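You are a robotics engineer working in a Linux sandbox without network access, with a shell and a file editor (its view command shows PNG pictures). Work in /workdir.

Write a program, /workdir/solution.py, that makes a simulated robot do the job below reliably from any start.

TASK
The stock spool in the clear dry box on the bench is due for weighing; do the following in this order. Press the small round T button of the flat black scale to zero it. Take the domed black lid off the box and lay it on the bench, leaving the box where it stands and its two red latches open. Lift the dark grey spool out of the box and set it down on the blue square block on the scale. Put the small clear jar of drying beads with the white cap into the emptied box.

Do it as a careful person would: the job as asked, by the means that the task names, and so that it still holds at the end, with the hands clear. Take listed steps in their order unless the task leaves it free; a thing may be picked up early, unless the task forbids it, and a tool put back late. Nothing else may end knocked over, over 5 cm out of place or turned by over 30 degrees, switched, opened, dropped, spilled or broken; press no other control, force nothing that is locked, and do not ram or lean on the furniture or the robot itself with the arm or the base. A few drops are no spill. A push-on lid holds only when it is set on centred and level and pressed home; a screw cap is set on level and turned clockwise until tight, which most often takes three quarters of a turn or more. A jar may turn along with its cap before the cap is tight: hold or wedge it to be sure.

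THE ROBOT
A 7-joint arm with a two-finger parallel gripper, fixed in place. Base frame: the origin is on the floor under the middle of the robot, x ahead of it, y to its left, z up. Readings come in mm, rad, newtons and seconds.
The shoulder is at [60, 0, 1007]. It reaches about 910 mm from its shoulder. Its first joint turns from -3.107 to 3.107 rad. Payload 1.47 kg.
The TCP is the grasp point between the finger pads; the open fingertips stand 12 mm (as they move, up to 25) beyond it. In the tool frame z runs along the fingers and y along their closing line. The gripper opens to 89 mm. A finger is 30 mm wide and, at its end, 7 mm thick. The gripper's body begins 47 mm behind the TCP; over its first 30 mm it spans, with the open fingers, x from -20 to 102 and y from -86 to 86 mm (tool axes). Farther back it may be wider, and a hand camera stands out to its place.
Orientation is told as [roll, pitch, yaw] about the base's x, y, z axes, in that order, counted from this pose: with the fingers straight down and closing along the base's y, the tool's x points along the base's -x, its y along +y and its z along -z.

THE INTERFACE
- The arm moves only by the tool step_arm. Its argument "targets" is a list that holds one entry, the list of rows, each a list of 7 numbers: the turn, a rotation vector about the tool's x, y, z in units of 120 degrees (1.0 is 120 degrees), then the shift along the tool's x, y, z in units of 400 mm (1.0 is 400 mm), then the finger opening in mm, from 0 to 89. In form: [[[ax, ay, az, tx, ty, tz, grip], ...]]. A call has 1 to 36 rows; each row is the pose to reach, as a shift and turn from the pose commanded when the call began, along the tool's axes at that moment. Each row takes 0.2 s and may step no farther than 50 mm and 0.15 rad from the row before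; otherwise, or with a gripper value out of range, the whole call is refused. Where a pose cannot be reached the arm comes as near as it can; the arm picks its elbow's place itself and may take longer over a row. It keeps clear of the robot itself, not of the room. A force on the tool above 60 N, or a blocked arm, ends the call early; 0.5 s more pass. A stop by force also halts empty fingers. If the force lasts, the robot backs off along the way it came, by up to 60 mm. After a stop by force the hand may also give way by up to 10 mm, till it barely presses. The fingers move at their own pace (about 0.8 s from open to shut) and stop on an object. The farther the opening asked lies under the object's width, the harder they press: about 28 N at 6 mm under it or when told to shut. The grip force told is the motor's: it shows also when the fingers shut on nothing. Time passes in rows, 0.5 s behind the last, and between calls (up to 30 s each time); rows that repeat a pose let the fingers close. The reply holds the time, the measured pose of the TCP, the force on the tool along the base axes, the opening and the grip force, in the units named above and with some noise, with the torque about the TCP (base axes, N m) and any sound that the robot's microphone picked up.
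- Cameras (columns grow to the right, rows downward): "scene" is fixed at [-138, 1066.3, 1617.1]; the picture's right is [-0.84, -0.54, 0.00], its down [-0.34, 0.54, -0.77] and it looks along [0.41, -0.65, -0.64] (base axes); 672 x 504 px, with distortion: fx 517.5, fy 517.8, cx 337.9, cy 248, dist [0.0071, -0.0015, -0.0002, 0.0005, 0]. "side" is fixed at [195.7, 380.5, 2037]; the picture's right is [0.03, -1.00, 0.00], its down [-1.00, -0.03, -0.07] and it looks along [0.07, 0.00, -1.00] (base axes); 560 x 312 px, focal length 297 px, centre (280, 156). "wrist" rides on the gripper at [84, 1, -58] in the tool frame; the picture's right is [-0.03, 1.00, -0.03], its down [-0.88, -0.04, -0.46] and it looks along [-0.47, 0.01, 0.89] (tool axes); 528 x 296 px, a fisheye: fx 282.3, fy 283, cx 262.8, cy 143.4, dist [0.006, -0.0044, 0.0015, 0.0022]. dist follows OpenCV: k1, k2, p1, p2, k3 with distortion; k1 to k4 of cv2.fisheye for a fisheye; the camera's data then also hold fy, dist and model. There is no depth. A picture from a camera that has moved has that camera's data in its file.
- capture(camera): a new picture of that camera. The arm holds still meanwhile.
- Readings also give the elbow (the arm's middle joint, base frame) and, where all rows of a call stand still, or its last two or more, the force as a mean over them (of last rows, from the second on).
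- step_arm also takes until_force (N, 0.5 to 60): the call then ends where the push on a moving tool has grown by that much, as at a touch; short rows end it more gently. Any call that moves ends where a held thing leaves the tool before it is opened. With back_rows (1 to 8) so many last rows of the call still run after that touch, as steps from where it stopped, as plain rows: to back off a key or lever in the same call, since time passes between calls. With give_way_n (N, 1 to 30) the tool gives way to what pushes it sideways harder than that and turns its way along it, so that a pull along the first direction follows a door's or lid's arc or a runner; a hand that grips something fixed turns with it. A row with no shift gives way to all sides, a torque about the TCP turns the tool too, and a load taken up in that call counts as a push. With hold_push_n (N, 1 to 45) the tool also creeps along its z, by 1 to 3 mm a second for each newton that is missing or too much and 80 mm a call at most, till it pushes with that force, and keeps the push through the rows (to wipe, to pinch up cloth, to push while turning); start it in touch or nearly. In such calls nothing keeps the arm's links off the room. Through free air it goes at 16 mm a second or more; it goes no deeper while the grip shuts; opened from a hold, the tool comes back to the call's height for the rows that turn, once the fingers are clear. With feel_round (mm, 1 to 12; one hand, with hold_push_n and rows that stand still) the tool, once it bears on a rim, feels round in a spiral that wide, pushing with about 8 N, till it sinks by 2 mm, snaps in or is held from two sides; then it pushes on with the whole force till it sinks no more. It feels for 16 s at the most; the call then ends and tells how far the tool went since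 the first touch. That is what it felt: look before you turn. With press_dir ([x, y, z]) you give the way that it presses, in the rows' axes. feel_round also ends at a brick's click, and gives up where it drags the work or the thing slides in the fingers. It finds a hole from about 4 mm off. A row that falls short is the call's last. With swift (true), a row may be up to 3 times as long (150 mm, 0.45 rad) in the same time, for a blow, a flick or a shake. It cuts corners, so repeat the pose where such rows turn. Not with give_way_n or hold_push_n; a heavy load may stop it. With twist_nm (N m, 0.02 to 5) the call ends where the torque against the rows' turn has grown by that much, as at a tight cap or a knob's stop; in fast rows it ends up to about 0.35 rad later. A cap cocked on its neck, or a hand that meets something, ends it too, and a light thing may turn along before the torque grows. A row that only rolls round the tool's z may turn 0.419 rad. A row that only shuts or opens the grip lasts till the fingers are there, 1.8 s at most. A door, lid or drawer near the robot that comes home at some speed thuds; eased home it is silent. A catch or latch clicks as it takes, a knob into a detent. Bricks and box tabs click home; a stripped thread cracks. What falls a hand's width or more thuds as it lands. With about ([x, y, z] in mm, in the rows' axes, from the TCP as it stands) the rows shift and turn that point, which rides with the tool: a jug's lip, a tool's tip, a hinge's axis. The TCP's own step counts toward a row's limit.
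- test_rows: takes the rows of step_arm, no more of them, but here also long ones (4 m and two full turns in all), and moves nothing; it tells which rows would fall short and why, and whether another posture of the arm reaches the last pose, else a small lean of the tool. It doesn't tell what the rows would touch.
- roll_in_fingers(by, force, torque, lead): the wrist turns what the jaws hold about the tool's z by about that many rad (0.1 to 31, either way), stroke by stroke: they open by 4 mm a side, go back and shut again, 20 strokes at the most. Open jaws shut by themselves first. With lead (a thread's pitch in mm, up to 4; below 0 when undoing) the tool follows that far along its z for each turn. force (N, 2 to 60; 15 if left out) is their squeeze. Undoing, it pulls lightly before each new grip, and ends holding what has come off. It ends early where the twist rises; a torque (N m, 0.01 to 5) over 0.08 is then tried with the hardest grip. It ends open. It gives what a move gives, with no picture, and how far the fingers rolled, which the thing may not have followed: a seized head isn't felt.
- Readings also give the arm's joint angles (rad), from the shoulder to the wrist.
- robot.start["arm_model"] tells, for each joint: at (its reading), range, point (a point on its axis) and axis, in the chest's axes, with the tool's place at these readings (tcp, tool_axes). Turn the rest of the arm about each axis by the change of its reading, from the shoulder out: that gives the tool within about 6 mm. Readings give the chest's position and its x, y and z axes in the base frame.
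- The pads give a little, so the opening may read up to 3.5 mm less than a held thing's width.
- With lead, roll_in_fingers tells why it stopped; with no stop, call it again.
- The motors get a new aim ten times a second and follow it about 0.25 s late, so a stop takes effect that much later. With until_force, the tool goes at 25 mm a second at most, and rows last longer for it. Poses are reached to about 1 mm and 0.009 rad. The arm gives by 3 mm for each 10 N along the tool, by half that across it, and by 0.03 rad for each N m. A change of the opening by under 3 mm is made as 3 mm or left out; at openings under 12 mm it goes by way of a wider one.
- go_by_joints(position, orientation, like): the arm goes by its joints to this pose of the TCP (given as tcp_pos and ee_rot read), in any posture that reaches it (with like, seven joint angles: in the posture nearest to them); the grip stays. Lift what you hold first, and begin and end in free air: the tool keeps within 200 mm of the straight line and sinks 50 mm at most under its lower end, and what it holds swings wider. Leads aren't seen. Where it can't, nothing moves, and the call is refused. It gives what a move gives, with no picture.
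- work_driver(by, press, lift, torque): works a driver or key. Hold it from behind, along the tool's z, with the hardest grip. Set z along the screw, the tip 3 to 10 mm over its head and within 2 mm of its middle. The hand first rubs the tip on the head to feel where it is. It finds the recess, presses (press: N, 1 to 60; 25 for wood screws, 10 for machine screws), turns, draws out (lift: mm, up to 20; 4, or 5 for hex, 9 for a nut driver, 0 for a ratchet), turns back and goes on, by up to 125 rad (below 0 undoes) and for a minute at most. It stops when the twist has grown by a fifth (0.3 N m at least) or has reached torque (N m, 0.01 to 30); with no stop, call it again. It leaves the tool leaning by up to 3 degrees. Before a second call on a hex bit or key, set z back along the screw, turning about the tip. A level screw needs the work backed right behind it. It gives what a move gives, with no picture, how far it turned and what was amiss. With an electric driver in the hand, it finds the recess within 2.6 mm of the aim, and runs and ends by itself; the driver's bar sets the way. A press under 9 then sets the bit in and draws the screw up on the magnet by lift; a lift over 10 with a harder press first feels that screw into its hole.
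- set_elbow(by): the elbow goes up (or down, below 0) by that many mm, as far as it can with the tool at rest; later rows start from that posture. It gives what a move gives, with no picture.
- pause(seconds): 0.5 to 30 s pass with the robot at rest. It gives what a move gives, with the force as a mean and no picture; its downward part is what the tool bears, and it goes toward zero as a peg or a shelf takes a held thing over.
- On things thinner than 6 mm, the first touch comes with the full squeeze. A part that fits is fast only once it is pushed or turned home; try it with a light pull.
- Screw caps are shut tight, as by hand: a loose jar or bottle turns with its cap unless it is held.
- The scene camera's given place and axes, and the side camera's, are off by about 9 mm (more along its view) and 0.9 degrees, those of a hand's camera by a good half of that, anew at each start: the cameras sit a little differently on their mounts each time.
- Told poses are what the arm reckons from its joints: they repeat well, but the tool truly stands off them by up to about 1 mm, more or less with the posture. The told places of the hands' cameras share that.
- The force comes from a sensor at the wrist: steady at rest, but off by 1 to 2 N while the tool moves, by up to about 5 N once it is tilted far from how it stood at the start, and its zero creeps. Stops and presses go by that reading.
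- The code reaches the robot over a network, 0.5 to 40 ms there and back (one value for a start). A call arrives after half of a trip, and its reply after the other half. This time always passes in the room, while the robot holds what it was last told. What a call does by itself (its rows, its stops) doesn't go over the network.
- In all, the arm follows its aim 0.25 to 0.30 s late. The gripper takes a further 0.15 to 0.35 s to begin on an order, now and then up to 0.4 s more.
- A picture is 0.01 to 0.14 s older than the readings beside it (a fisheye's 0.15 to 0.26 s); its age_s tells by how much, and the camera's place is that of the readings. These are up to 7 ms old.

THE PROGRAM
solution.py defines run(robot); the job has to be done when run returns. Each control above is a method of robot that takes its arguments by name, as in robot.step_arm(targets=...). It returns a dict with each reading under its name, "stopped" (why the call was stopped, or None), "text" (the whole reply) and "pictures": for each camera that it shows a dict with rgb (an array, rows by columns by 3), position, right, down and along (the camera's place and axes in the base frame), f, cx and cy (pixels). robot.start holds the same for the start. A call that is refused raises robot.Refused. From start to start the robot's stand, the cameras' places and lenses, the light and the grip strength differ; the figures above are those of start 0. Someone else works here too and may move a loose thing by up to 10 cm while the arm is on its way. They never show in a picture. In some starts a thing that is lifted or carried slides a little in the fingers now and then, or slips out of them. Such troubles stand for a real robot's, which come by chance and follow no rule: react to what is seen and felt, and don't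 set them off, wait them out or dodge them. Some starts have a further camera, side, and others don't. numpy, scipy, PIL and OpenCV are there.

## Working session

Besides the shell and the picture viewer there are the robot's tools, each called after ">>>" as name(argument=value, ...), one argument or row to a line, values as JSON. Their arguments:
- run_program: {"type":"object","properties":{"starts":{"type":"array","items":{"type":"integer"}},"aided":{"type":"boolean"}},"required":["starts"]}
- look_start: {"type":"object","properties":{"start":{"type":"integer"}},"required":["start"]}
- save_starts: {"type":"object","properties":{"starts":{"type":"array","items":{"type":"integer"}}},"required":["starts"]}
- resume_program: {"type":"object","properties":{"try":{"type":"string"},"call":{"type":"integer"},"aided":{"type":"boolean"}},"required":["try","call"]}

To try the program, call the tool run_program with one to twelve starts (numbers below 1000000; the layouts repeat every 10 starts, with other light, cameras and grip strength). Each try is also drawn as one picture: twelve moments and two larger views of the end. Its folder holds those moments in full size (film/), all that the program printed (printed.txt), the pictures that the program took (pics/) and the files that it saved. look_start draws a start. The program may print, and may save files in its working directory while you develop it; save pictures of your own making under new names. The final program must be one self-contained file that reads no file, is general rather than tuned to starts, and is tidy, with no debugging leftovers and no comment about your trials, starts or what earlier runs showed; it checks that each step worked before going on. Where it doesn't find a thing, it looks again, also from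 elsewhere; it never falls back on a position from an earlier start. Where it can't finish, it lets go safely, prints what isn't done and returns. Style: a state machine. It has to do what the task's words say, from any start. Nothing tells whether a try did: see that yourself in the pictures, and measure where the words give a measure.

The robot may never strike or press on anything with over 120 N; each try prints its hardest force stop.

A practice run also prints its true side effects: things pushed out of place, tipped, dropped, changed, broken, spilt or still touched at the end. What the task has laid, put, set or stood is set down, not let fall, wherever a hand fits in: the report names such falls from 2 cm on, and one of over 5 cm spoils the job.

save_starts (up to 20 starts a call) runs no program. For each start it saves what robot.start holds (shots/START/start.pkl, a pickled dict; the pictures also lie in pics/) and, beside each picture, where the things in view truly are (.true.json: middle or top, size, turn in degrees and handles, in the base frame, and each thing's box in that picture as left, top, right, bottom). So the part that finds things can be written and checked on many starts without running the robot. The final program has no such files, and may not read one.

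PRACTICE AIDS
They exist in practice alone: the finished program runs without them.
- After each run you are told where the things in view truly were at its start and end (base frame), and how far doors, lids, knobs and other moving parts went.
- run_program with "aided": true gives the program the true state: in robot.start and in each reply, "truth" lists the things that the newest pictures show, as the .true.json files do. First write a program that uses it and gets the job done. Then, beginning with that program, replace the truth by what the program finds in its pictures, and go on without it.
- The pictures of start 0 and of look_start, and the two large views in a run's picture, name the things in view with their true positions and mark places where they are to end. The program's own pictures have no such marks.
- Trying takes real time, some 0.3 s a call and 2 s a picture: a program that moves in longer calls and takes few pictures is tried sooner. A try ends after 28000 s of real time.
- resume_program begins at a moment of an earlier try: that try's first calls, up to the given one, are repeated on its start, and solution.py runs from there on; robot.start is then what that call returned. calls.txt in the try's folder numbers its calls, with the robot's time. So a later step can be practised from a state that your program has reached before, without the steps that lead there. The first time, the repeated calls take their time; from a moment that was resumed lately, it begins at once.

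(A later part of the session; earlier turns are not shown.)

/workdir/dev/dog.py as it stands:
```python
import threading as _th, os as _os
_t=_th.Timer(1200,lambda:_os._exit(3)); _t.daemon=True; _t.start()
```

```bash
cd /workdir && ls && cat mk.sh && wc -l src/*.py && cat src/1_head.py src/2_vision.py
```

```text
__pycache__
c0.pkl
dev
ih.sh
mk.sh
mont.py
pics
pl.sh
runs
shots
solution.py
src
start0
t1.py
t2.py
tl.py
tr.sh
truth.py
v
#!/bin/bash
cd /workdir
if [ "$1" = final ]; then cat src/*.py > solution.py; else cat dev/dog.py src/*.py dev/wrap.py $1 > solution.py; fi
python3 -m py_compile solution.py && wc -l solution.py
  103 src/1_head.py
  279 src/2_vision.py
  237 src/3_things.py
  156 src/4_arm.py
  592 src/5_job.py
 1367 total
"""Zero the scale, open the dry box, put its spool on the scale and the jar of beads in the box.

Everything is found with the hand camera.  Lengths are in mm, angles in rad, forces in N.
"""
import itertools
import math
from collections import Counter, namedtuple
from contextlib import suppress
from enum import Enum, auto

import cv2
import numpy as np
from scipy.optimize import least_squares
from scipy.spatial.transform import Rotation

# ------------------------------------------------------------------ geometry

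UP = np.array([0.0, 0.0, 1.0])
DEG = math.pi / 180
norm = np.linalg.norm


def unit(v):
    return v / (norm(v, axis=-1, keepdims=True) + 1e-12)


def flat(v):
    return v * np.array([1.0, 1.0, 0.0])


def at_height(p, z):
    return np.array([p[0], p[1], z])


def heading(v):
    return math.atan2(v[1], v[0])


def toward(angle):
    return np.array([math.cos(angle), math.sin(angle), 0.0])


def wrap(angle):
    return (angle + math.pi) % (2 * math.pi) - math.pi


def turn(vector):
    return Rotation.from_rotvec(vector).as_matrix()


def turn_of(matrix):
    return Rotation.from_matrix(matrix).as_rotvec()


def swing(a, b):
    """The shortest rotation that takes direction a to direction b."""
    axis = np.cross(a, b)
    return turn(unit(axis) * math.atan2(norm(axis), a @ b))


def hand(azimuth, lean=0.0):
    """Tool axes with the camera's side toward azimuth and the fingers leaning out that way."""
    return turn(UP * azimuth) @ turn([0, -lean, 0]) @ np.diag([1.0, -1.0, -1.0])


class Pose(namedtuple("Pose", "p R")):
    """Origin and axes of a thing or of the tool."""

    @classmethod
    def level(cls, p, yaw=0.0):
        return cls(np.array(p, float), turn(UP * yaw))

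    def place(self, points):
        return np.asarray(points, float) @ self.R.T + self.p

    def local(self, points):
        return (points - self.p) @ self.R

    def times(self, other):
        return Pose(self.place(other.p), self.R @ other.R)

    def inverse(self):
        return Pose(-self.p @ self.R, self.R.T)

    def shifted(self, by):
        return Pose(self.p + by, self.R)

    def spun(self, angle):
        return Pose(self.p, self.R @ turn(UP * angle))

    @property
    def yaw(self):
        return heading(self.R[:, 0])

    @property
    def tilt(self):
        return math.acos(np.clip(self.R[2, 2], -1, 1))


def fingertip(gap):
    """How far the fingertips stand beyond the TCP at this opening."""
    return math.sqrt(55 ** 2 - (min(gap, 89) / 2 - 9) ** 2) - 30


# ------------------------------------------------------------------ the hand camera

SHADES = {
    "blue": (-1.0, 0.0, 1.0),
    "red": (1.0, -1.4, 0.0),
    "green": (-0.5, 1.0, -0.5),
    "white": (-0.3, 0.0, 1.0),
    "dark": (-0.7, -0.6, 0.6),
    "display": (-0.6, 1.2, 0.0),
    "brass": (0.6, 0.6, -0.9),
    "grey": (0.3, 0.5, 0.2),
}


class View:
    """A picture of the hand camera, with the pose it was taken from."""

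    def __init__(self, picture, tool, gap, mount_error):
        u, _, v = np.linalg.svd(np.array([picture[k] for k in ("right", "down", "along")], float).T)
        self.stated = Pose(np.array(picture["position"], float), u @ v)
        self.focal = np.array([picture["f"], picture.get("fy", picture["f"])], float)
        self.centre = np.array([picture["cx"], picture["cy"]], float)
        self.lens = np.r_[np.array(picture["dist"][:4], float)[::-1], 1.0]
        self.rgb = np.ascontiguousarray(picture["rgb"], np.uint8)
        self.tool, self.gap = tool, gap
        self._shades = {}
        self.correct(mount_error)

    def correct(self, mount_error):
        self.pose = self.stated.times(Pose(mount_error[:3], turn(mount_error[3:])))
        self._clear = None

    def project(self, points):
        q = self.pose.local(points)
        r = np.hypot(q[..., 0], q[..., 1]) + 1e-9
        angle = np.arctan2(r, q[..., 2])
        bent = angle * np.polyval(self.lens, np.minimum(angle, 1.3) ** 2)
        return q[..., :2] * (bent / r)[..., None] * self.focal + self.centre

    def rays(self, pixels):
        m = (np.asarray(pixels, float) - self.centre) / self.focal
        angle = bent = norm(m, axis=-1, keepdims=True)
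        for _ in range(6):
            angle = bent / np.polyval(self.lens, angle ** 2)
        return np.concatenate([unit(m) * np.sin(angle), np.cos(angle)], -1) @ self.pose.R.T

    def on_level(self, pixels, z):
        d = self.rays(pixels)
        return self.pose.p + d * (z - self.pose.p[2]) / np.minimum(d[..., 2:], -0.02)

    def shade(self, name):
        """A picture in which things of that colour are bright, whatever the exposure."""
        if name not in self._shades:
            gain = 140 / max(float(np.percentile(self.rgb[::4, ::4, 1], 70)), 40)
            mixed = self.rgb.astype(np.float32) @ np.float32(SHADES[name]) * np.float32(gain)
            self._shades[name] = cv2.GaussianBlur(mixed, (0, 0), 0.8)
        return self._shades[name]

    def clear(self):
        """Mask of the pixels that are neither at the border nor hidden by a finger."""
        if self._clear is None:
            mask = np.zeros(self.rgb.shape[:2], np.uint8)
            mask[3:-3, 3:-3] = 1
            tip, inner = fingertip(self.gap), self.gap / 2
            sections = ((tip + 3, 13, 10), (tip - 20, 15, 17), (tip - 45, 20, 30), (-50, 24, 70))
            for side in (-1, 1):
                finger = [(x, side * y, z) for z, half, thick in sections
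                          for x in (-half, half) for y in (inner - 2, inner + thick)]
                self.paint(mask, self.tool.place(finger), 0)
            self._clear = mask
        return self._clear

    def sees(self, points):
        return sample(self.clear(), self.project(points)) > 0

    def outline(self, points, spacing=3.0):
        """Even samples round the silhouette of a convex solid, as weights on its corners."""
        d = points - self.pose.p
        q = d @ swing(UP, unit(unit(d).mean(0)))
        q = q[:, :2] / np.maximum(q[:, 2:], 1.0)
        ring = cv2.convexHull(np.float32(q * 1000), returnPoints=False).ravel()
        after = np.roll(ring, -1)
        ends = np.r_[0, np.cumsum(norm(unit(d[after]) - unit(d[ring]), axis=1) + 1e-9)]
        count = int(np.clip(ends[-1] * self.focal[0] / spacing, 16, 160))
        index = np.interp((np.arange(count) + 0.5) / count * ends[-1], ends, np.arange(len(ends)))
        edge = index.astype(int)
        weights = np.zeros((count, len(points)))
        weights[np.arange(count), ring[edge]] = 1 - (index - edge)
        weights[np.arange(count), after[edge]] += index - edge
        return weights

    def paint(self, mask, points, value):
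        border = self.project(self.outline(points) @ points)
        cv2.fillPoly(mask, [np.int32(np.round(border))], value)


def sample(image, pixels):
    grid = np.float32(pixels).reshape(len(pixels), -1, 2)
    values = cv2.remap(image, grid, None, cv2.INTER_LINEAR, borderMode=cv2.BORDER_REPLICATE)
    return values.reshape(pixels.shape[:-1] + image.shape[2:])


def crossing(a, pixels_a, b, pixels_b):
    """Where the rays of two views meet, and by how much they miss each other."""
    ra, rb, base = a.rays(pixels_a), b.rays(pixels_b), b.pose.p - a.pose.p
    c = (ra * rb).sum(-1)
    on_a = a.pose.p + ra * ((ra @ base - c * (rb @ base)) / (1 - c * c + 1e-9))[..., None]
    on_b = b.pose.p + rb * ((c * (ra @ base) - rb @ base) / (1 - c * c + 1e-9))[..., None]
    return (on_a + on_b) / 2, norm(on_a - on_b, axis=-1)


def epipolar_error(a, pixels_a, b, pixels_b):
    ra, rb, base = a.rays(pixels_a), b.rays(pixels_b), unit(b.pose.p - a.pose.p)
    na, nb = np.cross(base, ra), np.cross(base, rb)
    return (na * rb).sum(1) / np.sqrt((na ** 2 + nb ** 2).sum(1)) * a.focal[0]


def match_views(views):
    """The details that each two of these views have in common."""
    sift = cv2.SIFT_create(2000, contrastThreshold=0.015, enable_precise_upscale=True)
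    details = []
    for view in views:
        grey = cv2.createCLAHE(2.0, (4, 4)).apply(cv2.cvtColor(view.rgb, cv2.COLOR_RGB2GRAY))
        keys, codes = sift.detectAndCompute(grey, view.clear())
        if len(keys) > 10:
            details.append((view, np.array([k.pt for k in keys]), codes))
    matches = []
    for (a, at_a, codes_a), (b, at_b, codes_b) in itertools.combinations(details, 2):
        pairs = cv2.BFMatcher().knnMatch(codes_a, codes_b, k=2)
        pairs = [best for best, second in pairs if best.distance < 0.75 * second.distance]
        if len(pairs) < 8 or norm(a.pose.p - b.pose.p) < 40:
            continue
        pa, pb = at_a[[m.queryIdx for m in pairs]], at_b[[m.trainIdx for m in pairs]]
        good = abs(epipolar_error(a, pa, b, pb)) < 8
        if good.sum() >= 8:
            matches.append((a, pa[good], b, pb[good]))
    return matches


def main_level(heights):
    """The height round which most of these heights gather."""
    level = heights[np.argmax([np.sum(abs(heights - h) < 4) for h in heights])]
    for _ in range(20):
        level = np.average(heights, weights=np.exp(-0.5 * ((heights - level) / 1.5) ** 2))
    return level


def rough_bench(matches):
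    """Points on the bench, as far as the camera tells them before it is calibrated."""
    points = np.concatenate([np.empty((0, 3))] + [crossing(*m)[0][abs(epipolar_error(*m)) < 3] for m in matches])
    points = points[(norm(flat(points), axis=1) > 380) & (points[:, 2] > 400)]
    return points[abs(points[:, 2] - main_level(points[:, 2])) < 15] if len(points) else points


def calibrate(views, matches):
    """The error of the camera's mount, and points on the bench; the views are corrected."""
    spread = np.array([4, 4, 8, 0.008, 0.008, 0.008])

    def residuals(x, on_bench):
        for view in views:
            view.correct(x[:6])
        level = [(b.project(a.on_level(pa, x[6])) - pb).ravel() / 1.5 for a, pa, b, pb in on_bench]
        return np.concatenate([epipolar_error(*m) for m in matches] + level + [0.3 * x[:6] / spread])

    def solve(x, loss, on_bench=()):
        x = least_squares(residuals, x, loss=loss, f_scale=0.4, max_nfev=40, args=(on_bench,),
                          x_scale=np.r_[spread, 5][:len(x)]).x
        residuals(x, ())
        return x

    x = solve(solve(np.zeros(6), "soft_l1"), "cauchy")
    heights = [np.where(abs(epipolar_error(*m)) < 0.8, crossing(*m)[0][:, 2], 0) for m in matches]
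    level = main_level(np.concatenate([h[h > 400] for h in heights]))
    near = [abs(h - level) < 4 for h in heights]
    on_bench = [(a, pa[n], b, pb[n]) for (a, pa, b, pb), n in zip(matches, near)]
    x = solve(np.r_[x, level], "cauchy", on_bench)
    return x[:6], np.concatenate([a.on_level(pa, x[6]) for a, pa, _, _ in on_bench])


# ------------------------------------------------------------------ fitting shapes to pictures

Part = namedtuple("Part", "points shade layer", defaults=(0,))
Fit = namedtuple("Fit", "pose score")
Patch = namedtuple("Patch", "p yaw length width")

STANDING = np.array([50, 50, 1e-3, 1e-6, 1e-6, 0.5])
LEVEL = np.array([50, 50, 5, 1e-6, 1e-6, 0.5])
LOOSE = np.array([50, 50, 20, 0.2, 0.2, 0.5])


def visible_outlines(view, shape, pose, covers):
    """For each part: its silhouette in sight (corner weights, pixels, normals), and its full length."""
    clear = view.clear().copy()
    for cover in covers:
        view.paint(clear, cover, 0)
    solids = [pose.place(part.points) for part in shape]
    weights = [view.outline(solid) for solid in solids]
    rings = [view.project(w @ solid) for w, solid in zip(weights, solids)]
    for part, w, ring in zip(shape, weights, rings):
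        along = unit(np.roll(ring, -1, 0) - np.roll(ring, 1, 0))
        normal = along[:, ::-1] * [1, -1]
        normal *= np.sign(np.sum(normal * (ring - ring.mean(0))))
        mask = np.ones_like(clear)
        for other, other_ring in zip(shape, rings):
            if other is not part and other.layer >= part.layer:
                cv2.fillPoly(mask, [np.int32(np.round(other_ring))], 0)
        outer = sample(mask, ring + 2 * normal) > 0
        seen = outer & (sample(clear, ring + 2 * normal) > 0)
        yield part, w[seen], ring[seen], normal[seen], outer.sum()


def edge_offsets(image, pixels, normals, search):
    """How far along each normal the picture falls most steeply, and whether that is a clear edge."""
    steps = np.arange(-search - 1.5, search + 1.6, 0.5)
    profile = sample(image, pixels[:, None] + normals[:, None] * steps[:, None])
    fall, steps = profile[:, :-4] - profile[:, 4:], steps[2:-2]
    best = 1 + np.argmax((fall * (1 - 0.4 * (steps / search) ** 2))[:, 1:-1], axis=1)
    a, b, c = (fall[np.arange(len(best)), best + k] for k in (-1, 0, 1))
    fine = np.clip((c - a) / np.maximum(2 * (2 * b - a - c), 1e-3), -0.5, 0.5)
    return steps[best] + 0.5 * fine, b > max(5.0, 0.2 * np.percentile(b, 75))


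def fit(shape, pose, views, freedom=STANDING, search=10.0, covers=(), in_sight=0.6):
    """Moves a shape till its silhouette lies on edges; the score is the share of it that does."""
    start, x, score = pose, np.zeros(6), 0.0
    for span in np.r_[search, np.geomspace(search, 3.0, 5), 3.0]:
        slopes, offsets, scores = [], [], []
        for view in views:
            hits, whole = [], 0
            for part, weights, pixels, normals, length in visible_outlines(view, shape, pose, covers):
                whole += length
                if not len(pixels):
                    continue
                offset, sharp = edge_offsets(view.shade(part.shade), pixels, normals, span)
                points = pose.place(weights @ part.points)
                pull = np.stack([((view.project(points + 0.1 * e) - pixels) * normals).sum(1) / 0.1
                                 for e in np.eye(3)], 1)
                slopes.append(np.c_[pull, np.cross(points - pose.p, pull)][sharp])
                offsets.append(offset[sharp])
                hits.extend(sharp & (abs(offset) < 1.5))
            scores.append(sum(hits) / max(len(hits), in_sight * whole, 15))
        if not offsets:
            return Fit(pose, 0.0)
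        slope, offset, score = np.concatenate(slopes) * freedom, np.concatenate(offsets), np.mean(scores)
        step = np.zeros(6)
        for width in (span, span / 2, span / 4, span / 6):
            trust = 1 / (1 + ((offset - slope @ step) / width) ** 2)
            step = np.linalg.solve(slope.T * trust @ slope + 4 * np.eye(6),
                                   slope.T * trust @ offset - 4 * x / freedom)
        x += step * freedom
        pose = Pose(start.p + x[:3], turn(step[3:] * freedom[3:]) @ pose.R)
    return Fit(pose, float(score))


def patches(view, shade, levels, z, length, width):
    """Patches of a colour which, lying at height z, have a length and width in these ranges."""
    found = []
    for level in levels:
        mask = np.uint8(view.shade(shade) > level) & view.clear()
        for contour in cv2.findContours(mask, cv2.RETR_LIST, cv2.CHAIN_APPROX_NONE)[0]:
            if cv2.contourArea(contour, True) > -12:
                continue
            points = view.on_level(contour[:, 0], z)
            centre, (a, b), angle = cv2.minAreaRect(np.float32(points[:, :2]))
            patch = Patch(at_height(centre, z), (angle + 90 * (b > a)) * DEG, max(a, b), min(a, b))
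            if (length[0] < patch.length < length[1] and width[0] < patch.width < width[1]
                    and all(norm(patch.p - other.p) > 0.1 * patch.width for other in found)):
                found.append(patch)
    return found


def ranked(fits):
    return sorted(fits, key=lambda f: -f.score)


def best_of(fits, least):
    return next((f.pose for f in ranked(fits) if f.score >= least), None)
```

```bash
cd /workdir && cat src/3_things.py
```

```text
# ------------------------------------------------------------------ the things

def slab(half_x, half_y, corner, bottom, top):
    """The corners of an upright block with rounded edges."""
    a = np.linspace(0, math.pi / 2, 9)
    quarter = np.c_[half_x - corner * (1 - np.cos(a)), half_y - corner * (1 - np.sin(a))]
    return np.array([(sx * x, sy * y, z) for z in (bottom, top)
                     for sx in (-1, 1) for sy in (-1, 1) for x, y in quarter])


def drum(radius, bottom, top):
    return slab(radius, radius, radius, bottom, top)


def open_latch(side):
    """A latch: two arms, a bridge and a hook, folded out by 60 degrees."""
    hinge = Pose.level([0, 0, 0], side).times(Pose(np.array([0, 57, 168]), turn([-60 * DEG, 0, 0])))
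    blocks = (((13, 24), (1.8, 5), (0, 38)), ((-24, -13), (1.8, 5), (0, 38)),
              ((-13, 13), (1.8, 5), (25, 38)), ((-24, 24), (-9.5, 1.5), (30.5, 40)))
    return [Part(hinge.place(list(itertools.product(*block))), "red") for block in blocks]


# Scale, block and box have their origins on the bench and x along their length.
SCALE_TOP, BLOCK_TOP, BOX_RIM, BOX_FLOOR = 18, 48, 174, 10
DISPLAY = np.array([-86.0, 0.0, SCALE_TOP])
BUTTON = np.array([-86.0, -55.0, 21.0])
SCALE = [Part(slab(109, 84.4, 20, 12, SCALE_TOP), "dark"),
         Part(slab(12.3, 30.2, 0.1, 0, 0.5) + DISPLAY, "display", 1)]
BLOCK = [Part(slab(55, 55, 13, SCALE_TOP, BLOCK_TOP - 1), "blue")]
BOX = open_latch(0) + open_latch(math.pi)

# The lid's origin is under the middle of its rim; x points to the filament port on its dome.
PORT = np.array([84.5, 0.0, 61.5])
LID_ROLLS = (0, 180, 102, -102)
LID = [Part(slab(120.5, 56.5, 22, 0, 5), "dark"),
       Part(np.array([(135 * math.sin(a), y, 135 * math.cos(a) - 80)
                      for a in np.linspace(-0.92, 0.92, 25) for y in (-45.5, 45.5)]), "dark")]

# The spool's origin is its middle, and y its axle.
SPOOL_RADIUS, SPOOL_WIDTH, SPOOL_IN_BOX = 100, 66, 108
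SPOOL = [Part(drum(*size)[:, [0, 2, 1]], "dark") for size in ((100, -33, -30), (100, 30, 33), (87, -30, 30))]

# The jar's origin is the middle of its cap's top.
JAR_HEIGHT, JAR_RADIUS, CAP_WIDTH = 132, 40, 68
CAP = [Part(np.r_[drum(34, -16, -2), drum(33, -1, 0)], "white")]
JAR = [Part(drum(JAR_RADIUS, -JAR_HEIGHT, 0), "white")]
NECK = [Part(drum(30, -JAR_HEIGHT, -20), "white")]


def bulk(shape, pose):
    return [pose.place(part.points * 1.03) for part in shape]


def corners(shape):
    return np.concatenate([part.points for part in shape])


def resting(shape, place, yaw, roll=0):
    """The pose in which a shape, rolled about its length by so many degrees, rests on this place."""
    axes = turn(UP * yaw) @ turn([roll * DEG, 0, 0])
    points = corners(shape) @ axes.T
    return Pose(place - at_height((points.min(0) + points.max(0)) / 2, points[:, 2].min()), axes)


def facing_away(pose):
    """Of the two ways round that look alike, the one with x pointing away from the robot."""
    return pose if pose.R[:, 0] @ flat(pose.p) > 0 else pose.spun(math.pi)


def find_block(view, bench, covers=()):
    blue = patches(view, "blue", (20, 45), bench + BLOCK_TOP - 6, (95, 175), (55, 150))
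    return best_of((fit(BLOCK, Pose.level(at_height(patch.p, bench), patch.yaw + spin), [view], covers=covers)
                    for patch in blue for spin in (0, -0.5, 0.5)), 0.75)


def blue_round(picture, point):
    """Which pixels round a point are blue in a picture of the scene camera."""
    q = np.array([picture[k] for k in ("right", "down", "along")], float) @ (point - picture["position"])
    x, y, size = np.r_[q[:2], 200] * picture["f"] / q[2]
    crop = cv2.getRectSubPix(np.ascontiguousarray(picture["rgb"], np.uint8), (int(size), int(size)),
                             (x + picture["cx"], y + picture["cy"]))
    return crop[..., 2] > 1.4 * crop[..., 0] + 20


def near_edge_moved(before, after):
    """Whether the lowest fifth of a mask has changed."""
    front = np.cumsum(before.sum(1)) > 0.8 * before.sum()
    return (before & after)[front].sum() < 0.65 * (before | after)[front].sum()


def find_scale(view, bench):
    block = find_block(view, bench)
    if block is None:
        return None
    fits = []
    for patch in patches(view, "display", range(35, 130, 10), bench + SCALE_TOP, (52, 70), (18, 32)):
        if norm(flat(patch.p - block.p)) < 220:
            across = toward(patch.yaw + math.pi / 2)
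            back = across * np.sign(across @ (block.p - patch.p))
            guess = Pose.level(patch.p, heading(back)).times(Pose.level(-DISPLAY))
            fits.append(fit(SCALE, guess, [view], covers=bulk(BLOCK, block)))
    return best_of(fits, 0.65)


def find_box(view, bench):
    """The clear box is told by its two latches; what its lid could hide of them is left out."""
    red = patches(view, "red", (15, 35, 55), bench + BOX_RIM + 10, (36, 75), (6, 65))
    fits = []
    for a, b in itertools.combinations(red, 2):
        if 135 < norm(a.p - b.p) < 195:
            guess = Pose.level(at_height((a.p + b.p) / 2, bench), heading(a.p - b.p) + math.pi / 2)
            for _ in range(2):
                found = fit(BOX, facing_away(guess), [view], covers=bulk(LID, guess.shifted(UP * BOX_RIM)))
                guess = found.pose
            fits.append(found)
    return best_of(fits, 0.6)


def blackness(view, covers):
    """1 where the picture is black or dark grey, 0 where it is not, and a half where it can't tell."""
    colourless = (abs(view.shade("blue") - 5) < 40) & (view.shade("green") < 14)
    black = np.where(view.clear(), np.clip((view.shade("dark") + 125) / 30, 0, 1) * colourless, 0.5).astype(np.float32)
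    for cover in covers:
        view.paint(black, cover, 0.5)
    return cv2.GaussianBlur(black, (0, 0), 2)


def dark_guesses(shape, rolls, views, around, covers):
    """The poses round a place on the bench in which a shape best fills a black region of all views."""
    blacks = [blackness(view, covers) for view in views]
    middle = corners(shape).mean(0)
    probes = corners(shape)[::len(corners(shape)) // 16] - middle
    shifts = np.mgrid[-360:361:15, -360:361:15, 0:1].reshape(3, -1).T[:, None]

    def black(points):
        return np.mean([sample(b, view.project(points)) for b, view in zip(blacks, views)], axis=(0, 2))

    def best_place(pose):
        likely = shifts[np.argsort(black(pose.place(middle) + shifts))[-300:]]
        inside, outside = (black(pose.place(middle + size * probes) + likely) for size in (0.8, 1.3))
        score = inside - 0.6 * outside
        return Fit(pose.shifted(likely[np.argmax(score), 0]), score.max())

    guesses = []
    for height, roll in itertools.product(range(0, 201, 40), rolls):
        tries = [best_place(resting(shape, around + UP * height, yaw * DEG, roll)) for yaw in range(0, 180, 15)]
        guesses += ranked(tries)[:3]
    return [guess.pose for guess in ranked(guesses)]


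def find_dark(shape, guesses, views, bench, covers):
    """The pose of a big black thing; covers are the other black things, against which it has no edge."""
    blacks, fits = [blackness(view, ()) for view in views], []
    for guess in guesses + [fit(shape, guess, views, LOOSE, 20, covers).pose for guess in guesses]:
        pose, score = fit(shape, guess, views, LOOSE, 6, covers, in_sight=0.5)
        points = pose.place(corners(shape))
        inside = 0.6 * points + 0.4 * points.mean(0)
        black = np.mean([sample(b, view.project(inside)) for b, view in zip(blacks, views)])
        height = points[:, 2].min() - bench
        if score > 0.58 and black > 0.5 and height > -10:
            fits.append(Fit(pose, score - 0.002 * min(abs(height), 50)))
    return best_of(fits, 0)


def cap_guesses(view, z):
    white = patches(view, "white", range(70, 180, 12), z - 4, (58, 95), (55, 84))
    return [Pose.level(at_height(patch.p, z), heading(patch.p)) for patch in white]


def find_jar(view, bench):
    return best_of((fit(CAP, guess, [view], search=6) for guess in cap_guesses(view, bench + JAR_HEIGHT)), 0.75)


def find_jar_any_way_up(view, bench):
    """On its side, the jar shows a white band with the pale, speckled beads and label behind it."""
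    size = math.ceil(13 * view.focal[0] / (view.pose.p[2] - bench))
    speckle = cv2.morphologyEx(view.shade("white"), cv2.MORPH_GRADIENT, np.ones((size, size)))
    speckle *= (view.shade("grey") > 50) & (view.shade("red") < 35)
    body = np.mgrid[-28:29:8, 0:1, -120:-30:8].reshape(3, -1).T
    lying = []
    for patch in patches(view, "white", range(70, 180, 12), bench + JAR_RADIUS, (56, 84), (10, 60)):
        for yaw in (patch.yaw, patch.yaw + math.pi):
            guess = Pose(patch.p, resting(JAR, patch.p, yaw, 90).R).times(Pose.level(8 * UP))
            found = fit(CAP, guess, [view], search=6, covers=bulk(NECK, guess))
            behind, ahead = (sample(speckle, view.project(found.pose.place(k * body))) for k in (1, -0.5))
            if np.percentile(behind, 40) > max(18, np.median(ahead)) and np.mean(behind > 0) > 0.9:
                lying.append(found)
    return find_jar(view, bench) or best_of(lying, 0.7)


def find_port(view, near):
    """The top of the port's brass nut: a small bright patch with the black dome round it."""
    shade, best, contrast = view.shade("brass"), None, 12
    for patch in patches(view, "brass", range(25, 170, 12), near[2], (7, 19), (6, 15)):
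        if norm(patch.p - near) < 20:
            inner, outer = (sample(shade, view.project(patch.p + drum(r, 0, 0))) for r in (2, 10))
            if inner.mean() - 1.5 * np.percentile(outer, 70) > contrast:
                best, contrast = patch.p, inner.mean() - 1.5 * np.percentile(outer, 70)
    if best is None:
        return None
    return fit([Part(drum(5, -3, 0), "brass")], Pose.level(best), [view], search=4).pose.p


def reads_zero(view, scale):
    """Whether the number before the unit on the display is a single ring-shaped digit."""
    down, right = np.mgrid[-10.5:10.6:0.25, -28:28.1:0.25]
    grey = sample(view.shade("grey"), view.project(scale.place(DISPLAY - np.stack([down, right, 0 * down], -1))))
    depth = cv2.morphologyEx(grey, cv2.MORPH_BLACKHAT, np.ones((61, 61)))
    ink = depth > np.maximum(0.55 * cv2.dilate(depth, np.ones((25, 31))), 0.2 * depth.max())
    columns = np.flatnonzero(ink.sum(0) > 3)
    if len(columns) < 20:
        return False
    number = ink[:, columns[0]:columns[np.argmax(np.diff(columns))] + 1]
    number = number[number.any(1)]
    height, width = number.shape
    middle = number[height // 3:2 * height // 3 + 1]
    return bool(0.45 * height < width < height and not middle[:, width // 2].any()
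                and middle[:, :width // 2].any(1).all() and middle[:, width // 2:].any(1).all())


def bare_bench(views, marks, grid):
    """Which cells of a grid on the bench show bare wood; marks are points known to be on it."""
    votes, seen = np.zeros(grid.shape[:2]), np.zeros(grid.shape[:2])
    for view in views:
        known = marks[view.sees(marks)]
        if len(known) < 20:
            continue
        tone = np.log(cv2.GaussianBlur(view.rgb.astype(np.float32), (0, 0), 1.2) + 8)
        off = sample(tone, view.project(grid)) - np.median(sample(tone, view.project(known)), 0)
        light = off.mean(-1)
        edge = cv2.morphologyEx(light, cv2.MORPH_GRADIENT, np.ones((3, 3)))
        visible = view.sees(grid)
        seen += visible
        votes += visible & (np.ptp(off, axis=-1) < 0.25) & (abs(light) < 0.45) & (edge < 0.2)
    return votes >= np.maximum(1, 0.3 * seen)
```

```bash
cd /workdir && cat src/4_arm.py
```

```text
# ------------------------------------------------------------------ the arm

SHOULDER = np.array([60.0, 0.0, 1007.0])
EASY_REACH = 630


class Trouble(Exception):
    """A step did not go as it should."""


class Slipped(Trouble):
    """The held thing is no longer in the fingers."""


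def bearing(p):
    return heading(p - SHOULDER)


def facing(tool):
    return heading(tool.R[:, 1]) + math.pi / 2


def twist(tool):
    """How far the hand is turned from facing away from the shoulder."""
    return wrap(facing(tool) - bearing(tool.p))


def stretch(tool):
    """How far the wrist is from the shoulder with the tool in this pose."""
    d = tool.local(SHOULDER) + [0, 0, 247]
    return math.hypot(d[2], norm(d[:2]) - 76)


def within_reach(tool):
    """The pose, drawn toward the robot as far as it has to be."""
    poses = [tool.shifted(-toward(bearing(tool.p)) * d) for d in range(0, 300, 4)]
    return next((pose for pose in poses if stretch(pose) <= EASY_REACH), poses[-1])


def hand_points(gap):
    """Points on the outside of fingers, camera and wrist at this opening, in the tool's axes."""
    sections = ((-20, (-15, 15), 24 + gap / 2), (-47, (-20, 20), 38 + gap / 2), (-77, (-25, 25), 35 + gap / 2),
                (-50, (60, 105), 25), (-110, (-42, 0, 42), 42), (-160, (-45, 0, 45), 45),
                (-210, (-50, 0, 50), 50), (-260, (-50, 0, 50), 50))
    return np.array([(x, y, z) for z, xs, half in sections for x in xs for y in np.linspace(-half, half, 7)])


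def tips_at(point, axes, gap):
    """The tool pose that has the fingertips at this point."""
    return Pose(point - axes[:, 2] * fingertip(gap), axes)


class Arm:
    """Moves in the base frame, and keeps track of what the fingers hold."""

    def __init__(self, robot):
        self.robot = robot
        self.load = self.load_width = self.last_held = None
        self.read(robot.start)
        self.grip = min(89.0, round(self.gap))

    def read(self, reply):
        axes = Rotation.from_euler("xyz", reply["ee_rot"]).as_matrix() @ np.diag([-1.0, 1.0, -1.0])
        self.tool = Pose(np.array(reply["tcp_pos"], float), axes)
        self.gap, self.joints, self.reply = reply["finger_gap"], reply["joint angles"], reply
        if self.load and ("left the tool" in (reply["stopped"] or "") or self.gap < self.load_width - 6):
            self.last_held, self.load = self.held(), None
            raise Slipped("it slipped out of the fingers")

    def wait(self, seconds):
        self.read(self.robot.pause(seconds=seconds))

    def go(self, goal, grip=None, step=40.0, hold=0, touch=None, exact=True):
        """A straight move.  With touch, it ends at that force and tells whether it did."""
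        self.grip = self.grip if grip is None else grip
        options = {"until_force": float(touch)} if touch else {}
        for _ in range(12):
            shift, spin = self.tool.local(goal.p), turn_of(self.tool.R.T @ goal.R)
            count = max(1, math.ceil(norm(shift) / step), math.ceil(norm(spin) / min(0.14, step / 220)))
            shares = np.minimum(np.arange(1, count + hold + 1) / count, 1)[:36]
            rows = np.c_[np.outer(shares, np.r_[spin / (120 * DEG), shift / 400]), 0 * shares + self.grip]
            reply = self.robot.step_arm(targets=[rows.tolist()], **options)
            self.read(reply)
            if reply["stopped"] and not touch:
                raise Trouble("the arm was stopped: " + reply["stopped"])
            if reply["stopped"]:
                return True
            short = any("out of reach" in key for key in reply)
            if short and exact and norm(goal.p - self.tool.p) > 6:
                raise Trouble("a pose was out of reach")
            if short or count + hold <= 36:
                break
        return False

    def settle(self, goal, exact=True):
        """Takes up what a long move left over, and lets the camera's picture catch up."""
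        self.go(goal, step=10, hold=1, exact=exact)

    def swing_to(self, goal, grip=None, step=40.0):
        """A move that goes round the robot rather than past it, and never winds the wrist up."""
        begin, arc = self.tool, bearing(goal.p) - bearing(self.tool.p)
        yaw = arc + twist(goal) - twist(begin)
        lean = turn_of(begin.R.T @ turn(-UP * yaw) @ goal.R)
        legs = math.ceil(max(abs(arc) / (45 * DEG), abs(yaw) / (120 * DEG), 1))
        for share in np.arange(1, legs) / legs:
            p = (1 - share) * (begin.p - SHOULDER) + share * turn(-UP * arc) @ (goal.p - SHOULDER)
            axes = turn(UP * share * yaw) @ begin.R @ turn(share * lean)
            self.go(Pose(SHOULDER + turn(UP * share * arc) @ p, axes), grip, step, exact=False)
        self.go(goal, grip, step, exact=False)

    def unwind(self):
        """Brings the elbow back into the upright plane through shoulder and hand."""
        like = [bearing(self.tool.p), -0.5, 0.0, 1.9, 0.0, 1.1, 0.0]
        self.read(self.robot.go_by_joints(position=self.reply["tcp_pos"], orientation=self.reply["ee_rot"], like=like))

    def rise(self, z):
        """Straight up to this height, then nearer to the robot if the reach runs out."""
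        for height in (min(z, self.tool.p[2] + 60), z):
            if height > self.tool.p[2] + 10:
                self.go(within_reach(Pose(at_height(self.tool.p, height), self.tool.R)), step=25, exact=False)

    def take(self, thing, width):
        """Shuts the fingers on a thing at that pose, and checks that they hold its width."""
        opening = self.grip
        self.go(self.tool, grip=max(0, width - 16), hold=3)
        if abs(self.gap - width) > 5:
            self.go(self.tool, grip=opening, hold=2)
            raise Trouble("the fingers did not shut on it")
        self.load, self.load_width = self.tool.inverse().times(thing), self.gap

    def release(self):
        self.load = None
        self.go(self.tool, grip=min(89, self.load_width + 13), hold=3)
        self.go(self.tool.shifted(UP * 30), step=8)

    def held(self):
        return self.tool.times(self.load)

    def holding_at(self, pose):
        """The tool pose that has the held thing at this pose."""
        return pose.times(self.load.inverse())

    def carry(self, pose, step=20.0, touch=None):
        return self.go(self.holding_at(pose), step=step, touch=touch)

    def lower(self, pose, force, slack):
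        """Lowers the held thing till it rests; true if that is at most slack above this pose."""
        below = pose.shifted(-UP * (8 + 0.3 * force))
        for extra in (0, 1, 2):
            if not self.carry(below, step=2.5, touch=force + extra):
                return False
            if self.held().p[2] < pose.p[2] + slack:
                return True
        return False
```

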